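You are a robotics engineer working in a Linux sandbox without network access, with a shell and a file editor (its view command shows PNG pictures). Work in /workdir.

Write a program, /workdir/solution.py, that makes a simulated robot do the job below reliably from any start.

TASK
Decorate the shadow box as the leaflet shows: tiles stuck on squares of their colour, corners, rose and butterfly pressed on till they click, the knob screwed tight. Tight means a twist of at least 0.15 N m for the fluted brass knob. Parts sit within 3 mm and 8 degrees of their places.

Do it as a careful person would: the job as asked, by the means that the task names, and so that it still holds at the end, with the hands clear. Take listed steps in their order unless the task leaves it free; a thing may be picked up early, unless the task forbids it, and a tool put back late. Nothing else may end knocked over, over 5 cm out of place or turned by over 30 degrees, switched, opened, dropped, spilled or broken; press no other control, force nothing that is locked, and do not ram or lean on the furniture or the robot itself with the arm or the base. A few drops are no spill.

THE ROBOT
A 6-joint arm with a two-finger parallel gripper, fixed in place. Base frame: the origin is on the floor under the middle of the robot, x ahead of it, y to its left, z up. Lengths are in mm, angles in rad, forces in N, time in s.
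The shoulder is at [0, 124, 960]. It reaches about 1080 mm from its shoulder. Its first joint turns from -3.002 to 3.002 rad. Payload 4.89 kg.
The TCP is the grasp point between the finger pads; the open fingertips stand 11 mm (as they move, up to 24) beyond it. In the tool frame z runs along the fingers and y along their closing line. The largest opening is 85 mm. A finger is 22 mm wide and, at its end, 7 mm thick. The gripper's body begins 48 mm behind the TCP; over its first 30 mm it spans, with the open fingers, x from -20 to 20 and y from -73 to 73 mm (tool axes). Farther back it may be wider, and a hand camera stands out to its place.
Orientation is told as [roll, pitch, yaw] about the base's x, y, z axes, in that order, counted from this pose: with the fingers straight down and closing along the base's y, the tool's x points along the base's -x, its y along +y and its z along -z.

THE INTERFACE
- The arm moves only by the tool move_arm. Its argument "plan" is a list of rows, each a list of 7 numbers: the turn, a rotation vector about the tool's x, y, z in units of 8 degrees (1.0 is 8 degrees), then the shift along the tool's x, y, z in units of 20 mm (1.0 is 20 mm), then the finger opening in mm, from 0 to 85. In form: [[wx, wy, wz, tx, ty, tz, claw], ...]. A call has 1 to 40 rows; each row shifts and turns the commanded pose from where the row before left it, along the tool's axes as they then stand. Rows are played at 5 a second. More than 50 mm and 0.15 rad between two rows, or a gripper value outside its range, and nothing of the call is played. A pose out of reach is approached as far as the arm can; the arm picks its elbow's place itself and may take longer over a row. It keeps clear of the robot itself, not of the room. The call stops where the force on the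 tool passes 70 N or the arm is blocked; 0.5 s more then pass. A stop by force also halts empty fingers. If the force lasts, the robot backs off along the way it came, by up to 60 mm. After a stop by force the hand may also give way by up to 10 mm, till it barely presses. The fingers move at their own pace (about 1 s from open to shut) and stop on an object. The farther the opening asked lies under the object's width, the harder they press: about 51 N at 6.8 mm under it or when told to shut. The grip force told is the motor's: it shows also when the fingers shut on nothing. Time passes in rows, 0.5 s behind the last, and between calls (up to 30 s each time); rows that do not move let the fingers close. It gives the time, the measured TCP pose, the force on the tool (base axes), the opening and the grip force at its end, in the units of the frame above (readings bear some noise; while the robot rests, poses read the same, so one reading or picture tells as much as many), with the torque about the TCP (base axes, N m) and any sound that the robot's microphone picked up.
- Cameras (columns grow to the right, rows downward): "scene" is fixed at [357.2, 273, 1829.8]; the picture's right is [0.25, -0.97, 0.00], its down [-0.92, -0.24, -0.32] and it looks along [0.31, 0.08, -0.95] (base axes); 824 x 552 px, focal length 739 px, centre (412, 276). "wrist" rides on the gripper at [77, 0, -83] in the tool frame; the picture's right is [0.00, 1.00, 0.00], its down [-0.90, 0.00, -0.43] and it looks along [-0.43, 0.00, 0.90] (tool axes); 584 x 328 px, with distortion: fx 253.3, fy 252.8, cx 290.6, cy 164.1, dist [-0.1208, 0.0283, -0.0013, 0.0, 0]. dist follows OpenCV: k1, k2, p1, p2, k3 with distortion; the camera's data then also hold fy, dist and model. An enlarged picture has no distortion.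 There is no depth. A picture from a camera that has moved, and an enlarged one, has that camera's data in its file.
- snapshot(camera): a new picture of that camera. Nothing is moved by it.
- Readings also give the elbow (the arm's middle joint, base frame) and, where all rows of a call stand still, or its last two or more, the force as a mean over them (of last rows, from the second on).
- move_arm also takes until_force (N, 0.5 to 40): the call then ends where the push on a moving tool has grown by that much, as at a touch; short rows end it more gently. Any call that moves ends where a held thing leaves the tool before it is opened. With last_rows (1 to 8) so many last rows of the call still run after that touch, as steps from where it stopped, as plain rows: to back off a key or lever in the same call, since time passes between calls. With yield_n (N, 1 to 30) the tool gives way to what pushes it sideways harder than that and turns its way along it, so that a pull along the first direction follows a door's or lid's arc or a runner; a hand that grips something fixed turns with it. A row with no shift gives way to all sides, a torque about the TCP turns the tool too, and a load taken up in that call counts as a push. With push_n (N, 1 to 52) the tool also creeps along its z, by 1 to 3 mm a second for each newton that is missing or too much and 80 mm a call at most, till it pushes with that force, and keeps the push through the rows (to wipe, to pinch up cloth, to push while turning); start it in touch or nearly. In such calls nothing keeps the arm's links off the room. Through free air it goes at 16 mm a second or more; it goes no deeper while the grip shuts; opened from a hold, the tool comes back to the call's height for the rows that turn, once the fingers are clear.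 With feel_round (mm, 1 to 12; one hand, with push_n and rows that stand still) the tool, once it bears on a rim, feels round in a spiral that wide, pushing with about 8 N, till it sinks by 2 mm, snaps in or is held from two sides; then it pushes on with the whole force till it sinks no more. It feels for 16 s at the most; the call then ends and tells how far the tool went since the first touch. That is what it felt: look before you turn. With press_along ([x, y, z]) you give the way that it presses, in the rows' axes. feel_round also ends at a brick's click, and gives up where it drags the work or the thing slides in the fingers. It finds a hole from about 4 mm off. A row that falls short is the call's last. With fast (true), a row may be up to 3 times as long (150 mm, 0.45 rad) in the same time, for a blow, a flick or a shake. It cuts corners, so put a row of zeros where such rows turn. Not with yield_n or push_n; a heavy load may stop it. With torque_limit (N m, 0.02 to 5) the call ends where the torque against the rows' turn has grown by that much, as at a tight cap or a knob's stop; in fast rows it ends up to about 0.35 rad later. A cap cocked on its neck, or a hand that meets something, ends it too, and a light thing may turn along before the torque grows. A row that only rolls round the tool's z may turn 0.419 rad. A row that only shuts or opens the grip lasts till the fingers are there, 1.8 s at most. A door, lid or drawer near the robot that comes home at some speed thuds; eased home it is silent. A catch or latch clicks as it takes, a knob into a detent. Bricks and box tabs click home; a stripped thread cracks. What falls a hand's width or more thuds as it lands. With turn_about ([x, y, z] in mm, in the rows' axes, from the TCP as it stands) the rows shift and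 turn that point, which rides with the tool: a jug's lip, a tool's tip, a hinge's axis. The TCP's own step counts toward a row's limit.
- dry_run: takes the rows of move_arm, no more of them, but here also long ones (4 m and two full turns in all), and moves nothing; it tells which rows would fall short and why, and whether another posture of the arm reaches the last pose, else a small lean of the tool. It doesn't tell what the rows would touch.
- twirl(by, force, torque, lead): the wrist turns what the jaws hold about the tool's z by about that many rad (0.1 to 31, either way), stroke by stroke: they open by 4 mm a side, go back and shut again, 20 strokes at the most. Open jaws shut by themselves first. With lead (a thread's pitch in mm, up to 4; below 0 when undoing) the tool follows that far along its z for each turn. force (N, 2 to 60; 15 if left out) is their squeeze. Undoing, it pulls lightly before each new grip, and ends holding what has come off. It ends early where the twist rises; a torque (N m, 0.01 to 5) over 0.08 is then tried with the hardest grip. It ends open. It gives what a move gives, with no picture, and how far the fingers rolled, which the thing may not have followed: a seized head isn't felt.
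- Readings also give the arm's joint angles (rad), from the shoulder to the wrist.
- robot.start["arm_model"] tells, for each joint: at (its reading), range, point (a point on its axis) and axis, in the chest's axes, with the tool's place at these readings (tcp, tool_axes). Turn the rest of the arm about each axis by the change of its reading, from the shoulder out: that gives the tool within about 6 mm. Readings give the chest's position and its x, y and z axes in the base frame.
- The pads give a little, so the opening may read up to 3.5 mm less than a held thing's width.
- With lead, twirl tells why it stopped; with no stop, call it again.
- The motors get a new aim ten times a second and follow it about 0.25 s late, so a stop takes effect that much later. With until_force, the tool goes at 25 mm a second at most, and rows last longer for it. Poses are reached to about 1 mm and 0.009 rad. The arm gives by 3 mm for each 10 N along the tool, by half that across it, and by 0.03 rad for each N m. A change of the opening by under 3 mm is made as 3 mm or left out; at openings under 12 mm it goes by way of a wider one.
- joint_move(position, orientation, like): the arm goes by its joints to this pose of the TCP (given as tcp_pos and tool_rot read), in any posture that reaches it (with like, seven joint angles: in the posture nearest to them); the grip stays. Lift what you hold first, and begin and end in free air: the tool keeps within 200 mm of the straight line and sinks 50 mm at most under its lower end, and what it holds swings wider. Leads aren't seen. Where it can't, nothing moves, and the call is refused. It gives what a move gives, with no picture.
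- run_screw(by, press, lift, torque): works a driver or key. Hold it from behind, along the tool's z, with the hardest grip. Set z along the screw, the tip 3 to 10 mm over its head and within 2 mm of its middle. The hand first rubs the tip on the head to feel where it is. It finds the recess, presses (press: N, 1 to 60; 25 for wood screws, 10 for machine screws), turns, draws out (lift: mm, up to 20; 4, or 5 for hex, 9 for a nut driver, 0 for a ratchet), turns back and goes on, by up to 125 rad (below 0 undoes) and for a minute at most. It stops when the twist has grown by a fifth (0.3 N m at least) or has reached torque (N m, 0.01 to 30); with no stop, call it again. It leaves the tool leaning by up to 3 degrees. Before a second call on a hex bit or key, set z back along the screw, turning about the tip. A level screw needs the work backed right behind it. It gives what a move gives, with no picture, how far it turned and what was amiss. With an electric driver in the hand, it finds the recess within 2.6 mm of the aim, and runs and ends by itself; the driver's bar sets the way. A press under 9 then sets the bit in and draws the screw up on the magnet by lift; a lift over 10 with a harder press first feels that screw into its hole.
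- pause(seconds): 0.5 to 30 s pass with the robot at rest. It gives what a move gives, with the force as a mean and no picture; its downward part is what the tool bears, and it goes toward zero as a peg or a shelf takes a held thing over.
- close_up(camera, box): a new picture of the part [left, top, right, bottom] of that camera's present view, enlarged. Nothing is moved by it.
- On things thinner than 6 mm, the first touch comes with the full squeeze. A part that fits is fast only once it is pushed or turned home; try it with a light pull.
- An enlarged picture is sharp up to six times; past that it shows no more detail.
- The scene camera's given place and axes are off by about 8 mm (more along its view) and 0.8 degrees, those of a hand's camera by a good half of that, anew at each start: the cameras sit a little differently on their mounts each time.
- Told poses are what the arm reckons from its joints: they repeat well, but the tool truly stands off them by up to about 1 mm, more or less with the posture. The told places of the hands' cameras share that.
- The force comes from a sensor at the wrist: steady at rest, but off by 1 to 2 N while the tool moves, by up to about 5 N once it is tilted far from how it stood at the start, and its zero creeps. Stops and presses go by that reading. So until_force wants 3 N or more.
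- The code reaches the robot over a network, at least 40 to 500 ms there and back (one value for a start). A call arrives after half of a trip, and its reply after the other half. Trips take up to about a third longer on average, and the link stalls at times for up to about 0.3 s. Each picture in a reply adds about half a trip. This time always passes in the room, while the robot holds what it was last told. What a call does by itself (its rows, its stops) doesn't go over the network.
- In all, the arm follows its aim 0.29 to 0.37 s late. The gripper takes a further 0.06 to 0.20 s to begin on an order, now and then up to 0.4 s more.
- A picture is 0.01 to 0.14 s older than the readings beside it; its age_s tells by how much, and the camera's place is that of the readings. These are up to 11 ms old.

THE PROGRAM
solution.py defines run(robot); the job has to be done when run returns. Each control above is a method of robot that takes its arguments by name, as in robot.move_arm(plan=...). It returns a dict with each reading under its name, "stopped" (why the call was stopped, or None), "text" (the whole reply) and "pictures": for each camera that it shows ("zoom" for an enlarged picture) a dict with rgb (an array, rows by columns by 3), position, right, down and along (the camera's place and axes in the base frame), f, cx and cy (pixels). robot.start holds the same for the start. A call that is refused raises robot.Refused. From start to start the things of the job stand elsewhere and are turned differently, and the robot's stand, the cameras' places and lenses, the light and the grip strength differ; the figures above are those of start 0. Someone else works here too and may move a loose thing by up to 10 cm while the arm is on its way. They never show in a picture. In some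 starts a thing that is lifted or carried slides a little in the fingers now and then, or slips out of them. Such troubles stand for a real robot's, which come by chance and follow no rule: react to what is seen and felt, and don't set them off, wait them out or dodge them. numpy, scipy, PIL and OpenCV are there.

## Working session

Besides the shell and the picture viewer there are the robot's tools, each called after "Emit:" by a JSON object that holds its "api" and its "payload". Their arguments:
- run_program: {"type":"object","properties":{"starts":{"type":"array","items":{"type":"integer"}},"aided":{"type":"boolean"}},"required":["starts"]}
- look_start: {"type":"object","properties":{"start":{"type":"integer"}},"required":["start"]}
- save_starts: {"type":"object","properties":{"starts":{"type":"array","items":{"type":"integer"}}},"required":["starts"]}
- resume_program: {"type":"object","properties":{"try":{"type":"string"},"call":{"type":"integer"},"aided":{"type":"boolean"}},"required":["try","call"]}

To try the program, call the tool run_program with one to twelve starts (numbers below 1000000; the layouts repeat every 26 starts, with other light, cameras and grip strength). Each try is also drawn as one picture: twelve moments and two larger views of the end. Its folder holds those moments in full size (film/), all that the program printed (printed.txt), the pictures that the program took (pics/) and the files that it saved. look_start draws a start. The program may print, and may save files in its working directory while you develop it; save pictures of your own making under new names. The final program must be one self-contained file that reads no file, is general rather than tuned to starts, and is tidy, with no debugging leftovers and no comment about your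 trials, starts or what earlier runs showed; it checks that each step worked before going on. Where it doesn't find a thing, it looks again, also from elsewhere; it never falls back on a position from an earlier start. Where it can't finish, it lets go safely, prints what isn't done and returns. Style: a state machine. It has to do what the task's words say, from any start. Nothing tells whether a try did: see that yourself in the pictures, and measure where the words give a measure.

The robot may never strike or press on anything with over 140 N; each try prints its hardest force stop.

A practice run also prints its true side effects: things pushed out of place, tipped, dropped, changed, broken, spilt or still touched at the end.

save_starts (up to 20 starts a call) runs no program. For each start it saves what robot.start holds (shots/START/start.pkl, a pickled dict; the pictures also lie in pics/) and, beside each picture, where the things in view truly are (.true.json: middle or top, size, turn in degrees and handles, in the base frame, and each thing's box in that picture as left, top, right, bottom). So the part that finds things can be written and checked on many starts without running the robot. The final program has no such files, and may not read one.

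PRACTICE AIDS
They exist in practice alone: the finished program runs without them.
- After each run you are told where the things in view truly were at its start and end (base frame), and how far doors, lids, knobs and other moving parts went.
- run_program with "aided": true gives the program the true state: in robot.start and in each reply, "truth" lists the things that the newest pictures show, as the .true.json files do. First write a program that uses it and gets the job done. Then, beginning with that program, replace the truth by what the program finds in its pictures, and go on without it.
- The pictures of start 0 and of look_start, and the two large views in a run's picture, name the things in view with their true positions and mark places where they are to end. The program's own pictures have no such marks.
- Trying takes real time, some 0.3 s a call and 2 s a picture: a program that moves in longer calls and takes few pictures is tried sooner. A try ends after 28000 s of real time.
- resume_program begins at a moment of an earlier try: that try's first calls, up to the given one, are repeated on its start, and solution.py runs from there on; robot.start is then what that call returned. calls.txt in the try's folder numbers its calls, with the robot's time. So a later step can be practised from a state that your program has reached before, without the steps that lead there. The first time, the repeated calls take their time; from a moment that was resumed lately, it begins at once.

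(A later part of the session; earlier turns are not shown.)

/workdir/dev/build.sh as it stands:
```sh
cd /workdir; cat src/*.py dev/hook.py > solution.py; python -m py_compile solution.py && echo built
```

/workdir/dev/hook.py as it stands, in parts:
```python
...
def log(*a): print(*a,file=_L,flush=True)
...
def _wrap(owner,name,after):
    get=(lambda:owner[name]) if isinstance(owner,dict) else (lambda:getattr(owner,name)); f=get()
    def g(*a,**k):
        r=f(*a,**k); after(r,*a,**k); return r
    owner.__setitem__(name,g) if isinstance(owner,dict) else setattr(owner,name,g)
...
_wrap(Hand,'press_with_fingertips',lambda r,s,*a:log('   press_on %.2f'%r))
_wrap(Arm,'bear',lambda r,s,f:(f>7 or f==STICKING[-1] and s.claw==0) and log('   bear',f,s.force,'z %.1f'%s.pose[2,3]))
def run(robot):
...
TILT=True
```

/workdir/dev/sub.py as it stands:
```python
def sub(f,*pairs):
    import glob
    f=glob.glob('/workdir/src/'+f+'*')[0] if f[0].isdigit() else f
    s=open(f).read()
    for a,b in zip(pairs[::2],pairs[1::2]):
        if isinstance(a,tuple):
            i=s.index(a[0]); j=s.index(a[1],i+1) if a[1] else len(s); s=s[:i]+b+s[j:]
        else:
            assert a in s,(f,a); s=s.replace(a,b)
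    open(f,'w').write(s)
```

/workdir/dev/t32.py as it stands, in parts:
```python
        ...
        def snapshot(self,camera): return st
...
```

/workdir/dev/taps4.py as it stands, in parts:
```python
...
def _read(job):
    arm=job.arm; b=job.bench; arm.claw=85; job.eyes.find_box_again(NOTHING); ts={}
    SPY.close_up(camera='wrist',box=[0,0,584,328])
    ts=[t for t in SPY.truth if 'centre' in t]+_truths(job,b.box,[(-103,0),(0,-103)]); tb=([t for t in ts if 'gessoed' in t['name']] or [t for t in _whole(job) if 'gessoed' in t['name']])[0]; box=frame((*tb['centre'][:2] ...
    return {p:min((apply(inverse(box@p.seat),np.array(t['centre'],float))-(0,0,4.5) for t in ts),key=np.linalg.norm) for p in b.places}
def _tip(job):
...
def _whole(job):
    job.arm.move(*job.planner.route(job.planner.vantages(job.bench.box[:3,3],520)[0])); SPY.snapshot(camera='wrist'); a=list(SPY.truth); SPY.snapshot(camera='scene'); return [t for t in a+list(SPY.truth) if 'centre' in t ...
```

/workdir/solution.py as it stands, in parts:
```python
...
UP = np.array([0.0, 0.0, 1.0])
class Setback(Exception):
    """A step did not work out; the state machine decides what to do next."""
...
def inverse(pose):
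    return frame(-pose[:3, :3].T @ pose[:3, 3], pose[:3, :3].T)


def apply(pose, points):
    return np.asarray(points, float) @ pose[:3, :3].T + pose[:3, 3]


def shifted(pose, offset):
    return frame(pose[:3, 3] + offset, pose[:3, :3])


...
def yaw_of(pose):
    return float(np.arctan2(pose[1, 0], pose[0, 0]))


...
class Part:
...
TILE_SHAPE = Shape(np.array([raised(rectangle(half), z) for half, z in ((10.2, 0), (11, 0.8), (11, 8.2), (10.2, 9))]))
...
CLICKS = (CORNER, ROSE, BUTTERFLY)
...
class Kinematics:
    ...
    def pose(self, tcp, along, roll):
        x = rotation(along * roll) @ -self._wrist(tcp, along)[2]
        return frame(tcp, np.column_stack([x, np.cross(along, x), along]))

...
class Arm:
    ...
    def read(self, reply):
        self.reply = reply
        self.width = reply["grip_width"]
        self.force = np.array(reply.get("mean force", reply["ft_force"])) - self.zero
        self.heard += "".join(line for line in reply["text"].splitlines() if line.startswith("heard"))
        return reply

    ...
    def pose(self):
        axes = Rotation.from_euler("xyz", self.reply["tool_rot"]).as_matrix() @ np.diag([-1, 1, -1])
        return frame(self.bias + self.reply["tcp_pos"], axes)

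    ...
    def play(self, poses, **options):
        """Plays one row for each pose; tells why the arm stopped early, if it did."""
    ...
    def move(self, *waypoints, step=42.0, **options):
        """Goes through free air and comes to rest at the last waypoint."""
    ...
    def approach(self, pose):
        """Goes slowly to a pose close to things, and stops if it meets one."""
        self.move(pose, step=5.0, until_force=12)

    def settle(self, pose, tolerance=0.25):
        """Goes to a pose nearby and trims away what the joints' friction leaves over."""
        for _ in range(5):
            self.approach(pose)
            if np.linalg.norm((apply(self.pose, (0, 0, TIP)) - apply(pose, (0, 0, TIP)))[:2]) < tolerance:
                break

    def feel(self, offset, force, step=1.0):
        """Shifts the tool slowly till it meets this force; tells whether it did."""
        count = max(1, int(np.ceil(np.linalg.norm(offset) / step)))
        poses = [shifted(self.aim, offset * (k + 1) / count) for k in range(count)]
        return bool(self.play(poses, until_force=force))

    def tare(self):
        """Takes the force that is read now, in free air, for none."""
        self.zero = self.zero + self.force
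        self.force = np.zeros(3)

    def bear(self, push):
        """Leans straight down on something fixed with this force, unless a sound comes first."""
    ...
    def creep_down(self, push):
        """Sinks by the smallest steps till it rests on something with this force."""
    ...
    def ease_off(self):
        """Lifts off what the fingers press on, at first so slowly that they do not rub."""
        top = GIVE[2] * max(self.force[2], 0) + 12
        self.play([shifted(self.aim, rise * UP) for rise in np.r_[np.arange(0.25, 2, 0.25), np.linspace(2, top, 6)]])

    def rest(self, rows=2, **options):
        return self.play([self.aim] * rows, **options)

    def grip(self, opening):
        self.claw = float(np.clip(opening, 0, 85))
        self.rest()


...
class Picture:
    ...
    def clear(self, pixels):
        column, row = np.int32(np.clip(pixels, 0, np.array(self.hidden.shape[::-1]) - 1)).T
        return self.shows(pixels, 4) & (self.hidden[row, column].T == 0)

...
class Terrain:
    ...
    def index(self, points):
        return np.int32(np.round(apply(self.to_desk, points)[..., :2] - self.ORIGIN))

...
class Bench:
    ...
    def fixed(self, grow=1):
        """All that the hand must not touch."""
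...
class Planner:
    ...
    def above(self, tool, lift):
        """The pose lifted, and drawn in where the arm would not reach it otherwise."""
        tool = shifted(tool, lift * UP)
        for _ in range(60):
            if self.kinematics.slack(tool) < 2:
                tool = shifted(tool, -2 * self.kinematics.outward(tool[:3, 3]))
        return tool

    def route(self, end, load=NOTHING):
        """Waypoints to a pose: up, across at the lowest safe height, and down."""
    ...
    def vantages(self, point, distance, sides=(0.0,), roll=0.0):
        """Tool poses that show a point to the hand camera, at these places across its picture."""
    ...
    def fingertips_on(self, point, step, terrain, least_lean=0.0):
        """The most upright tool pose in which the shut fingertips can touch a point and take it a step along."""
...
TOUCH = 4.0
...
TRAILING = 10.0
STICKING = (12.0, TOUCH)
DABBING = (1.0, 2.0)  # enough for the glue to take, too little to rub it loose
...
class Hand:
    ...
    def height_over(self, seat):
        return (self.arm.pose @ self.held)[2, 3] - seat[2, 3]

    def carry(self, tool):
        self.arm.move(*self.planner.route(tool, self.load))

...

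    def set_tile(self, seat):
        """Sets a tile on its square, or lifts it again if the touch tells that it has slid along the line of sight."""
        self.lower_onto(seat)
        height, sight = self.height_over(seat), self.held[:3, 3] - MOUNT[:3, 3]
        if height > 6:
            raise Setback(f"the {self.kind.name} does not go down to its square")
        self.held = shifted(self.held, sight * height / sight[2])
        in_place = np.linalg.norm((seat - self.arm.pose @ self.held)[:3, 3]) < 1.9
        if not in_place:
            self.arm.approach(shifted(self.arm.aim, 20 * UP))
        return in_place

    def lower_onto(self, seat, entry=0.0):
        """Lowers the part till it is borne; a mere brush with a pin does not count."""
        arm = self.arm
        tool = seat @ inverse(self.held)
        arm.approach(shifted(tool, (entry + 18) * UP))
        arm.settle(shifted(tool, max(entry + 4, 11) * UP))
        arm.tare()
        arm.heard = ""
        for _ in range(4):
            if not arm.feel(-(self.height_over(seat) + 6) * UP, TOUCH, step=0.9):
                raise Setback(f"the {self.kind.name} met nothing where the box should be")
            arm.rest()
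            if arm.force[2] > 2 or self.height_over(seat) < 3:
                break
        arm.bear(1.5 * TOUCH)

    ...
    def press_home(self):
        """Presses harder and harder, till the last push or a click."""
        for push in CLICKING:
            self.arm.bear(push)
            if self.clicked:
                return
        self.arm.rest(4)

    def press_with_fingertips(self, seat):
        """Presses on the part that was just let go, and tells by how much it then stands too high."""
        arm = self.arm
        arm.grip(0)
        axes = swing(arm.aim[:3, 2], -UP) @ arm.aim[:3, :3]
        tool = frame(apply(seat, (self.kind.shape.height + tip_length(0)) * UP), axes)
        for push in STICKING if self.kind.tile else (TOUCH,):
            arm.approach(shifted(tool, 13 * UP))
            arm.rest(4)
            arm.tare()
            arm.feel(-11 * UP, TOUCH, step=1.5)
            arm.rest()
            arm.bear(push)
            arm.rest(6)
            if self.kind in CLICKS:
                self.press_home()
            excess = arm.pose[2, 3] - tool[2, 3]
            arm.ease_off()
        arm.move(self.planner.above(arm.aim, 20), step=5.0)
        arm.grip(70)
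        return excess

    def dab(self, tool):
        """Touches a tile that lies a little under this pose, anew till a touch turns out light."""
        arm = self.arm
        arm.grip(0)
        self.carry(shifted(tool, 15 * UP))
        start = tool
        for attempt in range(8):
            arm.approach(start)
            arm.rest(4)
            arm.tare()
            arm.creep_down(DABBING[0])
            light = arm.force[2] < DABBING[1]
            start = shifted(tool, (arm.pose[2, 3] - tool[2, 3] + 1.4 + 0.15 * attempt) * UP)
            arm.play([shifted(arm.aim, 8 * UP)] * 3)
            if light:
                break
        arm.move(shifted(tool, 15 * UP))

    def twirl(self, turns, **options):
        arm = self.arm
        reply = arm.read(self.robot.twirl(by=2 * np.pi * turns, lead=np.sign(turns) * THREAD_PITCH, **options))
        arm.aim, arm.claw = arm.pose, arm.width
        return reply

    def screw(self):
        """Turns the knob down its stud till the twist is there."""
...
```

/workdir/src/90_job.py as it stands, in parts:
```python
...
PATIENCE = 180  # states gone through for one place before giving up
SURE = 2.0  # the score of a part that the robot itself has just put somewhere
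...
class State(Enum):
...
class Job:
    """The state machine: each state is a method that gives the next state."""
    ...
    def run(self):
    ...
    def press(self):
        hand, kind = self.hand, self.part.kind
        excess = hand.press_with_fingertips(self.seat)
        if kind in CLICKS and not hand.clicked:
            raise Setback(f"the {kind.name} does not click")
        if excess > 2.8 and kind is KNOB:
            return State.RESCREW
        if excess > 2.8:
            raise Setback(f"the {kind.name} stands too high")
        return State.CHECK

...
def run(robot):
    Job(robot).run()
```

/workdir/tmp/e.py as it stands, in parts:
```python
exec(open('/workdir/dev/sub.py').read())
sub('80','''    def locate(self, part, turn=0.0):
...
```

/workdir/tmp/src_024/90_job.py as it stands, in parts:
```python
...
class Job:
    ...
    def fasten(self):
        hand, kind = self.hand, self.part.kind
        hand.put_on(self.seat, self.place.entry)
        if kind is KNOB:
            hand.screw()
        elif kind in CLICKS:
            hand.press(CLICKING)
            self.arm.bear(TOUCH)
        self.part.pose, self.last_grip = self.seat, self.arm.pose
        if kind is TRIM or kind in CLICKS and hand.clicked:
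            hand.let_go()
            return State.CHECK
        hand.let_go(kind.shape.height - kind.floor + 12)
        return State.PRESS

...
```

```bash
cd /workdir && rm -rf tmp/src_063 && cp -r src tmp/src_063 && cp tmp/src_058/90_job.py src/ && diff -q tmp/src_058 src; python - <<'E'
exec(open('dev/sub.py').read())
sub('85',
("STICKING = (12.0","CLICKING"),
"DABBING = (1.3, 2.5)  # enough for a tile's glue to take, too little to strain it\n",
("    def set_tile(","        height, sight ="),
'''    def set_tile(self, seat):
        """Sets a tile on its square, or lifts it again if the touch tells that it has slid along the line of sight."""
        self.hover_over(seat, 0)
        if not self.arm.feel((2.5 - self.height_over(seat)) * UP, TOUCH, step=0.9):
            self.arm.creep_down(DABBING[0])
''',
("    def lower_onto(","        arm.heard = "),
'''    def hover_over(self, seat, entry):
        arm = self.arm
        tool = seat @ inverse(self.held)
        arm.approach(shifted(tool, (entry + 18) * UP))
        arm.settle(shifted(tool, max(entry + 4, 11) * UP))
        arm.rest(4)
        arm.tare()

    def lower_onto(self, seat, entry):
        """Lowers the part till it is borne; a mere brush with a pin does not count."""
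        arm = self.arm
        self.hover_over(seat, entry)
''',
("        for push in STICKING","    def twirl("),
'''        arm.approach(shifted(tool, 13 * UP))
        arm.rest(4)
        arm.tare()
        arm.feel(-11 * UP, TOUCH, step=1.5)
        arm.rest()
        arm.bear(TOUCH)
        arm.rest(6)
        if self.kind in CLICKS:
            self.press_home()
        excess = arm.pose[2, 3] - tool[2, 3]
        arm.ease_off()
        self.draw_back()
        return excess

    def dab(self, seat):
        """The same for a tile: the fingertips' edge touches its middle, anew till a touch turns out light."""
        arm, planner = self.arm, self.planner
        tool = planner.fingertips_on(apply(seat, TILE_SHAPE.height * UP), np.zeros(6), planner.bench.fixed(), 0.2)
        if tool is None:
            raise Setback("the fingertips cannot get at the tile")
        arm.grip(0)
        self.carry(shifted(tool, 15 * UP))
        excess = 1.2
        for room in (1.4, 1.6, 1.8, 2.0):
            arm.approach(shifted(tool, (excess + room) * UP))
            arm.rest(4)
            arm.tare()
            arm.creep_down(DABBING[0])
            excess, light = arm.pose[2, 3] - tool[2, 3], arm.force[2] < DABBING[1]
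            arm.play([shifted(arm.aim, 10 * UP)] * 3)
            if light:
                break
        self.draw_back()
        return excess

    def draw_back(self):
        """Clears the hand camera's view of what the fingertips have pressed."""
        self.arm.move(self.planner.above(self.arm.aim, 20), step=5.0)
        self.arm.grip(70)

''')
sub('90',"        excess = hand.press_with_fingertips(self.seat)\n","        excess = hand.dab(self.seat) if kind.tile else hand.press_with_fingertips(self.seat)\n")
sub('dev/hook.py',"_wrap(Arm,'bear',lambda r,s,f:(f>7 or f==STICKING[-1] and s.claw==0) and","_F=[]; _LAST=[]\n_wrap(Arm,'creep_down',lambda r,s,f:_F.append(s.force[2]))\ndef _d(r,s,seat): log('   dab',np.array(_F),'excess %.1f #%d'%(r,SPY.n)); _LAST[:]=_F; _F.clear()\n_wrap(Hand,'dab',_d)\n_wrap(Arm,'bear',lambda r,s,f:f>7 and")
E
cat > dev/taps5.py <<'E'

CAP=5400; TILT=False
_survey=Job.survey
def _s(j):
    r=_survey(j); b=j.bench
    b.places=b.places[:10]; j.unreviewed=[]
    return r
Job.survey=_s
_save=lambda j:None
_N={}
_wrap(Job,'press',lambda r,j:_N.__setitem__(j.place,'set %.1f max %.1f last %.1f n %d'%(_LAST[0],max(_LAST[1:] or _LAST),_LAST[-1],len(_LAST)-1)))
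def _score(job):
    global print
    b=job.bench; arm=job.arm; alive=[p for p in b.places if p.done]; how='fresh'; print=log; job.find_box=lambda:State.CHOOSE; job.leave=lambda:State.DONE
    while len(alive)>=3:
        d0=_read(job); sl=0
        for k in range(3):
            if _tip(job): break
            log('SLIPPED'); _read(job); sl=1
        d=_read(job); moved={p:np.linalg.norm(d[p]-d0[p]) for p in alive}
        for p in alive: log('TAP','slip'*sl+how,b.places.index(p),int(moved[p]>3.5),'d %.0f'%moved[p],_N[p],'off %.1f'%np.linalg.norm(d0[p]))
        alive=[p for p in alive if moved[p]<=3.5]; how='again'
        if time.time()-_T0>CAP-1200: break
        for p in list(alive):
            p.done=False; b.loose=[Part(p.kind,b.box@p.seat,SURE)]; job.effort=PATIENCE-30; job.troubles=[]; job.run()
            if not p.done: alive.remove(p); p.done=True
E
sed -n '/^def _read/,$p' dev/taps4.py >> dev/taps5.py
python - <<'E'
s=open('/workdir/dev/taps5.py').read()
s=s.replace("job.arm.move(*job.planner.route(job.planner.vantages(job.bench.box[:3,3],520)[0])); SPY.snapshot(camera='wrist'); a=list(SPY.truth); SPY.snapshot(camera='scene'); return [t for t in a+list(SPY.truth) if 'centre' in t]",
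"box=job.bench.box; return [dict(name='gessoed',centre=box[:3,3],foot_top_z=[box[2,3]-36],yaw=np.degrees(yaw_of(box)))]")
open('/workdir/dev/taps5.py','w').write(s)
E
tail -4 dev/taps5.py | cut -c1-200; grep -n 'ease_off' src/*.py; cat src/*.py dev/hook.py dev/taps5.py > solution.py && python -m py_compile solution.py && echo ok; grep -A8 Traceback runs/064_start332/log.txt | tail -4 | cut -c1-200
```

```text
Files tmp/src_058/30_arm.py and src/30_arm.py differ
Files tmp/src_058/75_planning.py and src/75_planning.py differ
Files tmp/src_058/85_hand.py and src/85_hand.py differ
    return not st

def _whole(job):
    box=job.bench.box; return [dict(name='gessoed',centre=box[:3,3],foot_top_z=[box[2,3]-36],yaw=np.degrees(yaw_of(box)))]
src/30_arm.py:203:    def ease_off(self):
src/85_hand.py:182:        arm.ease_off()
ok
    d=_read(job); moved={p:np.linalg.norm(d[p]-d0[p]) for p in alive}
  File "solution.py", line 2199, in _read
    ts=[t for t in SPY.truth if 'centre' in t]+_truths(job,b.box,[(-103,0),(0,-103)]); tb=([t for t in ts if 'gessoed' in t['name']] or [t for t in _whole(job) if 'gessoed' in t['name']])[0]; box=fram
                                                                                          ~~~~~~~~~~~~~~~~~~~~~~~~~~~~~~~~~~~~~~~~~~~~~~~~~~~~~~~~~~~~~~~~~~~~~~~~~~~~~~~~~~~~~~~~~~~~~~~~~^^^
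```

Emit:
{"api": "run_program", "payload": {"starts": [325,328,329,330,331,332,333,334,338,339], "aided": true}}

```text
start 325: the program crashed; ended at 1454 s after 969 calls; force stops 0; side effects: none; picture: runs/065_start325/film.png
truly, at the start (base frame, mm): gessoed shadow box middle [657.0, -82.0, 758.0], turned -2.0 degrees; teal pearl tile middle [720.0, -288.0, 743.0], turned -116.0 degrees; pink pearl tile middle [661.0, -323.0, 743.0], turned 152.0 degrees; teal pearl tile middle [822.0, -485.0, 740.0], turned -61.0 degrees; pink pearl tile middle [599.0, -444.0, 743.0], turned 5.0 degrees; teal pearl tile middle [808.0, -397.0, 743.0], turned 59.0 degrees; pink pearl tile middle [836.0, -353.0, 740.0], turned -71.0 degrees; teal pearl tile middle [792.0, -312.0, 743.0], turned -154.0 degrees; pink pearl tile middle [538.0, -413.0, 738.0], turned 170.0 degrees; teal pearl tile middle [716.0, -403.0, 743.0], turned 53.0 degrees; pink pearl tile middle [604.0, -383.0, 743.0], turned -30.0 degrees; filigree corner middle [552.0, 271.0, 746.0], turned -2.0 degrees; filigree corner middle [728.0, 324.0, 736.0], turned 96.0 degrees; filigree corner middle [627.0, 245.0, 744.0], turned 161.0 degrees; filigree corner middle [542.0, 146.0, 742.0], turned 26.0 degrees; brass keyhole trim middle [758.0, 130.0, 742.0], turned 40.0 degrees
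truly, at the end (base frame, mm): gessoed shadow box middle [657.0, -82.0, 758.0], turned -2.0 degrees; teal pearl tile middle [684.0, -185.0, 771.0], turned -92.0 degrees; pink pearl tile middle [556.0, -47.0, 770.0], turned 178.0 degrees; teal pearl tile middle [557.0, -17.0, 771.0], turned -93.0 degrees; pink pearl tile middle [714.0, -186.0, 771.0], turned 88.0 degrees; teal pearl tile middle [554.0, -78.0, 771.0], turned -2.0 degrees; pink pearl tile middle [553.0, -107.0, 770.0], turned -92.0 degrees; teal pearl tile middle [552.0, -139.0, 770.0], turned 88.0 degrees; pink pearl tile middle [654.0, -184.0, 770.0], turned 177.0 degrees; teal pearl tile middle [623.0, -183.0, 770.0], turned 88.0 degrees; pink pearl tile middle [593.0, -182.0, 770.0], turned -2.0 degrees; filigree corner middle [552.0, 271.0, 746.0], turned -2.0 degrees; filigree corner middle [728.0, 324.0, 736.0], turned 96.0 degrees; filigree corner middle [627.0, 245.0, 744.0], turned 161.0 degrees; filigree corner middle [542.0, 146.0, 742.0], turned 26.0 degrees; brass keyhole trim middle [758.0, 130.0, 742.0], turned 40.0 degrees
The box is decorated.
Traceback (most recent call last):
  File "solution.py", line 2108, in run
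    try: _score(job)
         ~~~~~~^^^^^
  File "solution.py", line 2169, in _score
    d0=_read(job); sl=0
  File "solution.py", line 2181, in _read
    arm=job.arm; b=job.bench; arm.claw=85; job.eyes.find_box_again(NOTHING); ts={}
                                           ~~~~~~~~~~~~~~~~~~~~~~~^^^^^^^^^
  File "solution.py", line 1495, in find_box_again
    box, agreement = fit(BOX_TOP, [View(picture, ("light",))], rough, sliding(rough, 5, 0.03), 5.0)
                     ~~~^^^^^^^^^^^^^^^^^^^^^^^^^^^^^^^^^^^^^^^^^^^^^^^^^^^^^^^^^^^^^^^^^^^^^^^^^^^
  File "solution.py", line 2041, in g
    r=f(*a,**k); after(r,*a,**k); return r
                 ~~~~~^^^^^^^^^^
  File "solution.py", line 2054, in _fit
    log(f'   fit[{len(_FITS)}] #{SPY.n}',_NAMES[id(shape)],'agree %.2f'%r[1],'d(tool)',d[:3]@R,np.degrees(d[3:]@R).round(1),s)
    ~~~^^^^^^^^^^^^^^^^^^^^^^^^^^^^^^^^^^^^^^^^^^^^^^^^^^^^^^^^^^^^^^^^^^^^^^^^^^^^^^^^^^^^^^^^^^^^^^^^^^^^^^^^^^^^^^^^^^^^^^^
  File "solution.py", line 2022, in log
    def log(*a): print(*a,file=_L,flush=True)
                 ~~~~~^^^^^^^^^^^^^^^^^^^^^^^
TypeError: log() got an unexpected keyword argument 'file'

During handling of the above exception, another exception occurred:

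Traceback (most recent call last):
  File "solution.py", line 2109, in run
    except Exception: log(traceback.format_exc())
                      ~~~^^^^^^^^^^^^^^^^^^^^^^^^
  File "solution.py", line 2022, in log
    def log(*a): print(*a,file=_L,flush=True)
                 ~~~~~^^^^^^^^^^^^^^^^^^^^^^^
TypeError: log() got an unexpected keyword argument 'file'

start 328: the program crashed; ended at 1476 s after 975 calls; force stops 0; side effects: none; picture: runs/065_start328/film.png
truly, at the start (base frame, mm): gessoed shadow box middle [562.0, 362.0, 758.0], turned -86.0 degrees; teal pearl tile middle [507.0, 173.0, 742.0], turned 57.0 degrees; pink pearl tile middle [624.0, 185.0, 734.0], turned 102.0 degrees; teal pearl tile middle [684.0, 74.0, 743.0], turned -40.0 degrees; pink pearl tile middle [706.0, -25.0, 743.0], turned 87.0 degrees; teal pearl tile middle [737.0, 26.0, 740.0], turned 100.0 degrees; pink pearl tile middle [490.0, 54.0, 743.0], turned -95.0 degrees; teal pearl tile middle [443.0, 56.0, 740.0], turned -152.0 degrees; pink pearl tile middle [441.0, 139.0, 739.0], turned 54.0 degrees; teal pearl tile middle [637.0, -39.0, 739.0], turned 150.0 degrees; pink pearl tile middle [564.0, -46.0, 734.0], turned 61.0 degrees; filigree corner middle [428.0, 739.0, 737.0], turned 87.0 degrees; filigree corner middle [469.0, 664.0, 744.0], turned -141.0 degrees; filigree corner middle [623.0, 782.0, 736.0], turned 59.0 degrees; filigree corner middle [643.0, 557.0, 744.0], turned -97.0 degrees; brass keyhole trim middle [799.0, 672.0, 734.0], turned 43.0 degrees
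truly, at the end (base frame, mm): gessoed shadow box middle [561.0, 362.0, 758.0], turned -86.0 degrees; teal pearl tile middle [555.0, 465.0, 770.0], turned 4.0 degrees; pink pearl tile middle [458.0, 356.0, 770.0], turned -176.0 degrees; teal pearl tile middle [615.0, 469.0, 770.0], turned 4.0 degrees; pink pearl tile middle [462.0, 295.0, 770.0], turned 93.0 degrees; teal pearl tile middle [459.0, 325.0, 770.0], turned -176.0 degrees; pink pearl tile middle [524.0, 463.0, 770.0], turned -86.0 degrees; teal pearl tile middle [455.0, 385.0, 770.0], turned -86.0 degrees; pink pearl tile middle [454.0, 416.0, 770.0], turned 94.0 degrees; teal pearl tile middle [494.0, 461.0, 770.0], turned 94.0 degrees; pink pearl tile middle [584.0, 466.0, 770.0], turned 3.0 degrees; filigree corner middle [428.0, 739.0, 737.0], turned 87.0 degrees; filigree corner middle [469.0, 664.0, 744.0], turned -141.0 degrees; filigree corner middle [623.0, 782.0, 736.0], turned 59.0 degrees; filigree corner middle [643.0, 557.0, 744.0], turned -97.0 degrees; brass keyhole trim middle [799.0, 672.0, 734.0], turned 43.0 degrees
The box is decorated.
Traceback (most recent call last):
  File "solution.py", line 2108, in run
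    try: _score(job)
         ~~~~~~^^^^^
  File "solution.py", line 2169, in _score
    d0=_read(job); sl=0
  File "solution.py", line 2181, in _read
    arm=job.arm; b=job.bench; arm.claw=85; job.eyes.find_box_again(NOTHING); ts={}
                                           ~~~~~~~~~~~~~~~~~~~~~~~^^^^^^^^^
  File "solution.py", line 1495, in find_box_again
    box, agreement = fit(BOX_TOP, [View(picture, ("light",))], rough, sliding(rough, 5, 0.03), 5.0)
                     ~~~^^^^^^^^^^^^^^^^^^^^^^^^^^^^^^^^^^^^^^^^^^^^^^^^^^^^^^^^^^^^^^^^^^^^^^^^^^^
  File "solution.py", line 2041, in g
    r=f(*a,**k); after(r,*a,**k); return r
                 ~~~~~^^^^^^^^^^
  File "solution.py", line 2054, in _fit
    log(f'   fit[{len(_FITS)}] #{SPY.n}',_NAMES[id(shape)],'agree %.2f'%r[1],'d(tool)',d[:3]@R,np.degrees(d[3:]@R).round(1),s)
    ~~~^^^^^^^^^^^^^^^^^^^^^^^^^^^^^^^^^^^^^^^^^^^^^^^^^^^^^^^^^^^^^^^^^^^^^^^^^^^^^^^^^^^^^^^^^^^^^^^^^^^^^^^^^^^^^^^^^^^^^^^
  File "solution.py", line 2022, in log
    def log(*a): print(*a,file=_L,flush=True)
                 ~~~~~^^^^^^^^^^^^^^^^^^^^^^^
TypeError: log() got an unexpected keyword argument 'file'

During handling of the above exception, another exception occurred:

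Traceback (most recent call last):
  File "solution.py", line 2109, in run
    except Exception: log(traceback.format_exc())
                      ~~~^^^^^^^^^^^^^^^^^^^^^^^^
  File "solution.py", line 2022, in log
    def log(*a): print(*a,file=_L,flush=True)
                 ~~~~~^^^^^^^^^^^^^^^^^^^^^^^
TypeError: log() got an unexpected keyword argument 'file'

start 329: the program crashed; ended at 1443 s after 955 calls; force stops 0; side effects: none; picture: runs/065_start329/film.png
truly, at the start (base frame, mm): gessoed shadow box middle [545.0, -325.0, 758.0], turned -136.0 degrees; teal pearl tile middle [480.0, -502.0, 734.0], turned -54.0 degrees; pink pearl tile middle [262.0, -440.0, 741.0], turned -76.0 degrees; teal pearl tile middle [425.0, -620.0, 743.0], turned 151.0 degrees; pink pearl tile middle [335.0, -604.0, 743.0], turned 148.0 degrees; teal pearl tile middle [275.0, -566.0, 743.0], turned 139.0 degrees; pink pearl tile middle [287.0, -482.0, 743.0], turned 171.0 degrees; teal pearl tile middle [409.0, -480.0, 743.0], turned -112.0 degrees; pink pearl tile middle [362.0, -450.0, 743.0], turned 152.0 degrees; teal pearl tile middle [223.0, -503.0, 743.0], turned 180.0 degrees; pink pearl tile middle [419.0, -675.0, 743.0], turned 14.0 degrees; filigree corner middle [696.0, -22.0, 744.0], turned 122.0 degrees; filigree corner middle [807.0, 2.0, 736.0], turned -155.0 degrees; filigree corner middle [889.0, -76.0, 736.0], turned 139.0 degrees; filigree corner middle [749.0, -90.0, 744.0], turned -14.0 degrees; brass keyhole trim middle [855.0, -258.0, 741.0], turned 144.0 degrees
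truly, at the end (base frame, mm): gessoed shadow box middle [545.0, -324.0, 758.0], turned -136.0 degrees; teal pearl tile middle [660.0, -295.0, 770.0], turned 44.0 degrees; pink pearl tile middle [430.0, -292.0, 770.0], turned -136.0 degrees; teal pearl tile middle [577.0, -209.0, 770.0], turned 134.0 degrees; pink pearl tile middle [639.0, -273.0, 770.0], turned 134.0 degrees; teal pearl tile middle [619.0, -252.0, 770.0], turned 134.0 degrees; pink pearl tile middle [473.0, -250.0, 770.0], turned 134.0 degrees; teal pearl tile middle [495.0, -229.0, 770.0], turned -136.0 degrees; pink pearl tile middle [517.0, -208.0, 770.0], turned -136.0 degrees; teal pearl tile middle [452.0, -271.0, 770.0], turned -136.0 degrees; pink pearl tile middle [598.0, -230.0, 770.0], turned 44.0 degrees; filigree corner middle [696.0, -22.0, 744.0], turned 122.0 degrees; filigree corner middle [807.0, 2.0, 736.0], turned -155.0 degrees; filigree corner middle [889.0, -76.0, 736.0], turned 139.0 degrees; filigree corner middle [749.0, -90.0, 744.0], turned -14.0 degrees; brass keyhole trim middle [855.0, -258.0, 741.0], turned 144.0 degrees
The box is decorated.
Traceback (most recent call last):
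  File "solution.py", line 2108, in run
    try: _score(job)
         ~~~~~~^^^^^
  File "solution.py", line 2169, in _score
    d0=_read(job); sl=0
  File "solution.py", line 2181, in _read
    arm=job.arm; b=job.bench; arm.claw=85; job.eyes.find_box_again(NOTHING); ts={}
                                           ~~~~~~~~~~~~~~~~~~~~~~~^^^^^^^^^
  File "solution.py", line 1495, in find_box_again
    box, agreement = fit(BOX_TOP, [View(picture, ("light",))], rough, sliding(rough, 5, 0.03), 5.0)
                     ~~~^^^^^^^^^^^^^^^^^^^^^^^^^^^^^^^^^^^^^^^^^^^^^^^^^^^^^^^^^^^^^^^^^^^^^^^^^^^
  File "solution.py", line 2041, in g
    r=f(*a,**k); after(r,*a,**k); return r
                 ~~~~~^^^^^^^^^^
  File "solution.py", line 2054, in _fit
    log(f'   fit[{len(_FITS)}] #{SPY.n}',_NAMES[id(shape)],'agree %.2f'%r[1],'d(tool)',d[:3]@R,np.degrees(d[3:]@R).round(1),s)
    ~~~^^^^^^^^^^^^^^^^^^^^^^^^^^^^^^^^^^^^^^^^^^^^^^^^^^^^^^^^^^^^^^^^^^^^^^^^^^^^^^^^^^^^^^^^^^^^^^^^^^^^^^^^^^^^^^^^^^^^^^^
  File "solution.py", line 2022, in log
    def log(*a): print(*a,file=_L,flush=True)
                 ~~~~~^^^^^^^^^^^^^^^^^^^^^^^
TypeError: log() got an unexpected keyword argument 'file'

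During handling of the above exception, another exception occurred:

Traceback (most recent call last):
  File "solution.py", line 2109, in run
    except Exception: log(traceback.format_exc())
                      ~~~^^^^^^^^^^^^^^^^^^^^^^^^
  File "solution.py", line 2022, in log
    def log(*a): print(*a,file=_L,flush=True)
                 ~~~~~^^^^^^^^^^^^^^^^^^^^^^^
TypeError: log() got an unexpected keyword argument 'file'

start 330: the program crashed; ended at 1176 s after 804 calls; force stops 0; side effects: none; picture: runs/065_start330/film.png
truly, at the start (base frame, mm): gessoed shadow box middle [564.0, 405.0, 758.0], turned -89.0 degrees; teal pearl tile middle [437.0, 90.0, 738.0], turned -173.0 degrees; pink pearl tile middle [438.0, 206.0, 739.0], turned 30.0 degrees; teal pearl tile middle [653.0, 73.0, 743.0], turned -140.0 degrees; pink pearl tile middle [717.0, 104.0, 743.0], turned -65.0 degrees; teal pearl tile middle [627.0, 14.0, 740.0], turned -55.0 degrees; pink pearl tile middle [668.0, 141.0, 743.0], turned -50.0 degrees; teal pearl tile middle [614.0, 224.0, 741.0], turned 169.0 degrees; pink pearl tile middle [577.0, 164.0, 743.0], turned 55.0 degrees; teal pearl tile middle [490.0, 82.0, 743.0], turned 173.0 degrees; pink pearl tile middle [532.0, 124.0, 743.0], turned -81.0 degrees; filigree corner middle [444.0, 662.0, 744.0], turned 88.0 degrees; filigree corner middle [631.0, 648.0, 744.0], turned 129.0 degrees; filigree corner middle [488.0, 816.0, 736.0], turned -156.0 degrees; filigree corner middle [574.0, 766.0, 744.0], turned -98.0 degrees; brass keyhole trim middle [745.0, 682.0, 740.0], turned -5.0 degrees
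truly, at the end (base frame, mm): gessoed shadow box middle [563.0, 405.0, 758.0], turned -88.0 degrees; teal pearl tile middle [458.0, 432.0, 770.0], turned -88.0 degrees; pink pearl tile middle [459.0, 463.0, 770.0], turned 2.0 degrees; teal pearl tile middle [620.0, 510.0, 770.0], turned -89.0 degrees; pink pearl tile middle [461.0, 342.0, 770.0], turned 2.0 degrees; teal pearl tile middle [560.0, 508.0, 770.0], turned 1.0 degrees; pink pearl tile middle [460.0, 402.0, 770.0], turned 1.0 degrees; teal pearl tile middle [499.0, 507.0, 771.0], turned 91.0 degrees; pink pearl tile middle [590.0, 509.0, 770.0], turned 92.0 degrees; teal pearl tile middle [461.0, 373.0, 770.0], turned -178.0 degrees; pink pearl tile middle [530.0, 507.0, 770.0], turned -89.0 degrees; filigree corner middle [444.0, 662.0, 744.0], turned 88.0 degrees; filigree corner middle [631.0, 648.0, 744.0], turned 129.0 degrees; filigree corner middle [488.0, 816.0, 736.0], turned -156.0 degrees; filigree corner middle [574.0, 766.0, 744.0], turned -98.0 degrees; brass keyhole trim middle [745.0, 682.0, 740.0], turned -5.0 degrees
AIM: the teal tile has slid in the fingers
The box is decorated.
Traceback (most recent call last):
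  File "solution.py", line 2108, in run
    try: _score(job)
         ~~~~~~^^^^^
  File "solution.py", line 2169, in _score
    d0=_read(job); sl=0
  File "solution.py", line 2181, in _read
    arm=job.arm; b=job.bench; arm.claw=85; job.eyes.find_box_again(NOTHING); ts={}
                                           ~~~~~~~~~~~~~~~~~~~~~~~^^^^^^^^^
  File "solution.py", line 1495, in find_box_again
    box, agreement = fit(BOX_TOP, [View(picture, ("light",))], rough, sliding(rough, 5, 0.03), 5.0)
                     ~~~^^^^^^^^^^^^^^^^^^^^^^^^^^^^^^^^^^^^^^^^^^^^^^^^^^^^^^^^^^^^^^^^^^^^^^^^^^^
  File "solution.py", line 2041, in g
    r=f(*a,**k); after(r,*a,**k); return r
                 ~~~~~^^^^^^^^^^
  File "solution.py", line 2054, in _fit
    log(f'   fit[{len(_FITS)}] #{SPY.n}',_NAMES[id(shape)],'agree %.2f'%r[1],'d(tool)',d[:3]@R,np.degrees(d[3:]@R).round(1),s)
    ~~~^^^^^^^^^^^^^^^^^^^^^^^^^^^^^^^^^^^^^^^^^^^^^^^^^^^^^^^^^^^^^^^^^^^^^^^^^^^^^^^^^^^^^^^^^^^^^^^^^^^^^^^^^^^^^^^^^^^^^^^
  File "solution.py", line 2022, in log
    def log(*a): print(*a,file=_L,flush=True)
                 ~~~~~^^^^^^^^^^^^^^^^^^^^^^^
TypeError: log() got an unexpected keyword argument 'file'

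During handling of the above exception, another exception occurred:

Traceback (most recent call last):
  File "solution.py", line 2109, in run
    except Exception: log(traceback.format_exc())
                      ~~~^^^^^^^^^^^^^^^^^^^^^^^^
  File "solution.py", line 2022, in log
    def log(*a): print(*a,file=_L,flush=True)
                 ~~~~~^^^^^^^^^^^^^^^^^^^^^^^
TypeError: log() got an unexpected keyword argument 'file'

start 331: the program crashed; ended at 1560 s after 1022 calls; force stops 0; side effects: none; picture: runs/065_start331/film.png
truly, at the start (base frame, mm): gessoed shadow box middle [515.0, 382.0, 758.0], turned -9.0 degrees; teal pearl tile middle [641.0, 195.0, 743.0], turned -86.0 degrees; pink pearl tile middle [384.0, 158.0, 734.0], turned 178.0 degrees; teal pearl tile middle [665.0, 58.0, 743.0], turned -101.0 degrees; pink pearl tile middle [424.0, 105.0, 743.0], turned 142.0 degrees; teal pearl tile middle [700.0, 140.0, 734.0], turned 124.0 degrees; pink pearl tile middle [538.0, 137.0, 743.0], turned -168.0 degrees; teal pearl tile middle [549.0, 200.0, 743.0], turned -60.0 degrees; pink pearl tile middle [467.0, 208.0, 743.0], turned 9.0 degrees; teal pearl tile middle [647.0, 127.0, 743.0], turned -27.0 degrees; pink pearl tile middle [548.0, 37.0, 743.0], turned 101.0 degrees; filigree corner middle [419.0, 718.0, 744.0], turned 60.0 degrees; filigree corner middle [395.0, 615.0, 744.0], turned 169.0 degrees; filigree corner middle [572.0, 738.0, 744.0], turned -40.0 degrees; filigree corner middle [487.0, 834.0, 736.0], turned 50.0 degrees; brass keyhole trim middle [645.0, 680.0, 742.0], turned -90.0 degrees
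truly, at the end (base frame, mm): gessoed shadow box middle [515.0, 382.0, 758.0], turned -9.0 degrees; teal pearl tile middle [469.0, 285.0, 770.0], turned -100.0 degrees; pink pearl tile middle [418.0, 428.0, 770.0], turned -99.0 degrees; teal pearl tile middle [413.0, 398.0, 770.0], turned -9.0 degrees; pink pearl tile middle [557.0, 271.0, 771.0], turned 171.0 degrees; teal pearl tile middle [423.0, 457.0, 770.0], turned 171.0 degrees; pink pearl tile middle [498.0, 280.0, 770.0], turned 171.0 degrees; teal pearl tile middle [528.0, 275.0, 771.0], turned -99.0 degrees; pink pearl tile middle [408.0, 368.0, 770.0], turned 81.0 degrees; teal pearl tile middle [403.0, 339.0, 770.0], turned -9.0 degrees; pink pearl tile middle [439.0, 290.0, 770.0], turned 80.0 degrees; filigree corner middle [419.0, 718.0, 744.0], turned 60.0 degrees; filigree corner middle [395.0, 615.0, 744.0], turned 169.0 degrees; filigree corner middle [572.0, 738.0, 744.0], turned -40.0 degrees; filigree corner middle [487.0, 834.0, 736.0], turned 50.0 degrees; brass keyhole trim middle [645.0, 680.0, 742.0], turned -90.0 degrees
CHECK: the pink tile does not sit in its place
The box is decorated.
Traceback (most recent call last):
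  File "solution.py", line 2108, in run
    try: _score(job)
         ~~~~~~^^^^^
  File "solution.py", line 2169, in _score
    d0=_read(job); sl=0
  File "solution.py", line 2181, in _read
    arm=job.arm; b=job.bench; arm.claw=85; job.eyes.find_box_again(NOTHING); ts={}
                                           ~~~~~~~~~~~~~~~~~~~~~~~^^^^^^^^^
  File "solution.py", line 1495, in find_box_again
    box, agreement = fit(BOX_TOP, [View(picture, ("light",))], rough, sliding(rough, 5, 0.03), 5.0)
                     ~~~^^^^^^^^^^^^^^^^^^^^^^^^^^^^^^^^^^^^^^^^^^^^^^^^^^^^^^^^^^^^^^^^^^^^^^^^^^^
  File "solution.py", line 2041, in g
    r=f(*a,**k); after(r,*a,**k); return r
                 ~~~~~^^^^^^^^^^
  File "solution.py", line 2054, in _fit
    log(f'   fit[{len(_FITS)}] #{SPY.n}',_NAMES[id(shape)],'agree %.2f'%r[1],'d(tool)',d[:3]@R,np.degrees(d[3:]@R).round(1),s)
    ~~~^^^^^^^^^^^^^^^^^^^^^^^^^^^^^^^^^^^^^^^^^^^^^^^^^^^^^^^^^^^^^^^^^^^^^^^^^^^^^^^^^^^^^^^^^^^^^^^^^^^^^^^^^^^^^^^^^^^^^^^
  File "solution.py", line 2022, in log
    def log(*a): print(*a,file=_L,flush=True)
                 ~~~~~^^^^^^^^^^^^^^^^^^^^^^^
TypeError: log() got an unexpected keyword argument 'file'

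During handling of the above exception, another exception occurred:

Traceback (most recent call last):
  File "solution.py", line 2109, in run
    except Exception: log(traceback.format_exc())
                      ~~~^^^^^^^^^^^^^^^^^^^^^^^^
  File "solution.py", line 2022, in log
    def log(*a): print(*a,file=_L,flush=True)
                 ~~~~~^^^^^^^^^^^^^^^^^^^^^^^
TypeError: log() got an unexpected keyword argument 'file'

start 332: the program crashed; ended at 1405 s after 850 calls; force stops 0; side effects: none; picture: runs/065_start332/film.png
truly, at the start (base frame, mm): gessoed shadow box middle [558.0, 392.0, 758.0], turned -91.0 degrees; teal pearl tile middle [506.0, 215.0, 743.0], turned -175.0 degrees; pink pearl tile middle [573.0, 215.0, 743.0], turned 64.0 degrees; teal pearl tile middle [641.0, 114.0, 743.0], turned 156.0 degrees; pink pearl tile middle [710.0, 135.0, 743.0], turned -37.0 degrees; teal pearl tile middle [467.0, 67.0, 743.0], turned -95.0 degrees; pink pearl tile middle [594.0, 40.0, 743.0], turned -161.0 degrees; teal pearl tile middle [482.0, 173.0, 743.0], turned -1.0 degrees; pink pearl tile middle [618.0, 219.0, 743.0], turned -62.0 degrees; teal pearl tile middle [590.0, 87.0, 743.0], turned -90.0 degrees; pink pearl tile middle [514.0, 3.0, 734.0], turned 170.0 degrees; filigree corner middle [461.0, 671.0, 744.0], turned -38.0 degrees; filigree corner middle [463.0, 830.0, 736.0], turned 66.0 degrees; filigree corner middle [545.0, 835.0, 736.0], turned 75.0 degrees; filigree corner middle [543.0, 663.0, 744.0], turned 180.0 degrees; brass keyhole trim middle [740.0, 726.0, 740.0], turned 117.0 degrees
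truly, at the end (base frame, mm): gessoed shadow box middle [557.0, 392.0, 758.0], turned -91.0 degrees; teal pearl tile middle [620.0, 494.0, 770.0], turned 178.0 degrees; pink pearl tile middle [455.0, 394.0, 770.0], turned 89.0 degrees; teal pearl tile middle [499.0, 496.0, 770.0], turned 179.0 degrees; pink pearl tile middle [590.0, 495.0, 770.0], turned -1.0 degrees; teal pearl tile middle [455.0, 424.0, 770.0], turned -2.0 degrees; pink pearl tile middle [531.0, 496.0, 770.0], turned 179.0 degrees; teal pearl tile middle [454.0, 364.0, 770.0], turned 89.0 degrees; pink pearl tile middle [453.0, 334.0, 770.0], turned -91.0 degrees; teal pearl tile middle [560.0, 496.0, 770.0], turned -91.0 degrees; pink pearl tile middle [456.0, 454.0, 770.0], turned -91.0 degrees; filigree corner middle [461.0, 671.0, 744.0], turned -38.0 degrees; filigree corner middle [463.0, 830.0, 736.0], turned 66.0 degrees; filigree corner middle [545.0, 835.0, 736.0], turned 75.0 degrees; filigree corner middle [543.0, 663.0, 744.0], turned 180.0 degrees; brass keyhole trim middle [740.0, 726.0, 740.0], turned 117.0 degrees
The box is decorated.
Traceback (most recent call last):
  File "solution.py", line 2108, in run
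    try: _score(job)
         ~~~~~~^^^^^
  File "solution.py", line 2169, in _score
    d0=_read(job); sl=0
  File "solution.py", line 2181, in _read
    arm=job.arm; b=job.bench; arm.claw=85; job.eyes.find_box_again(NOTHING); ts={}
                                           ~~~~~~~~~~~~~~~~~~~~~~~^^^^^^^^^
  File "solution.py", line 1495, in find_box_again
    box, agreement = fit(BOX_TOP, [View(picture, ("light",))], rough, sliding(rough, 5, 0.03), 5.0)
                     ~~~^^^^^^^^^^^^^^^^^^^^^^^^^^^^^^^^^^^^^^^^^^^^^^^^^^^^^^^^^^^^^^^^^^^^^^^^^^^
  File "solution.py", line 2041, in g
    r=f(*a,**k); after(r,*a,**k); return r
                 ~~~~~^^^^^^^^^^
  File "solution.py", line 2054, in _fit
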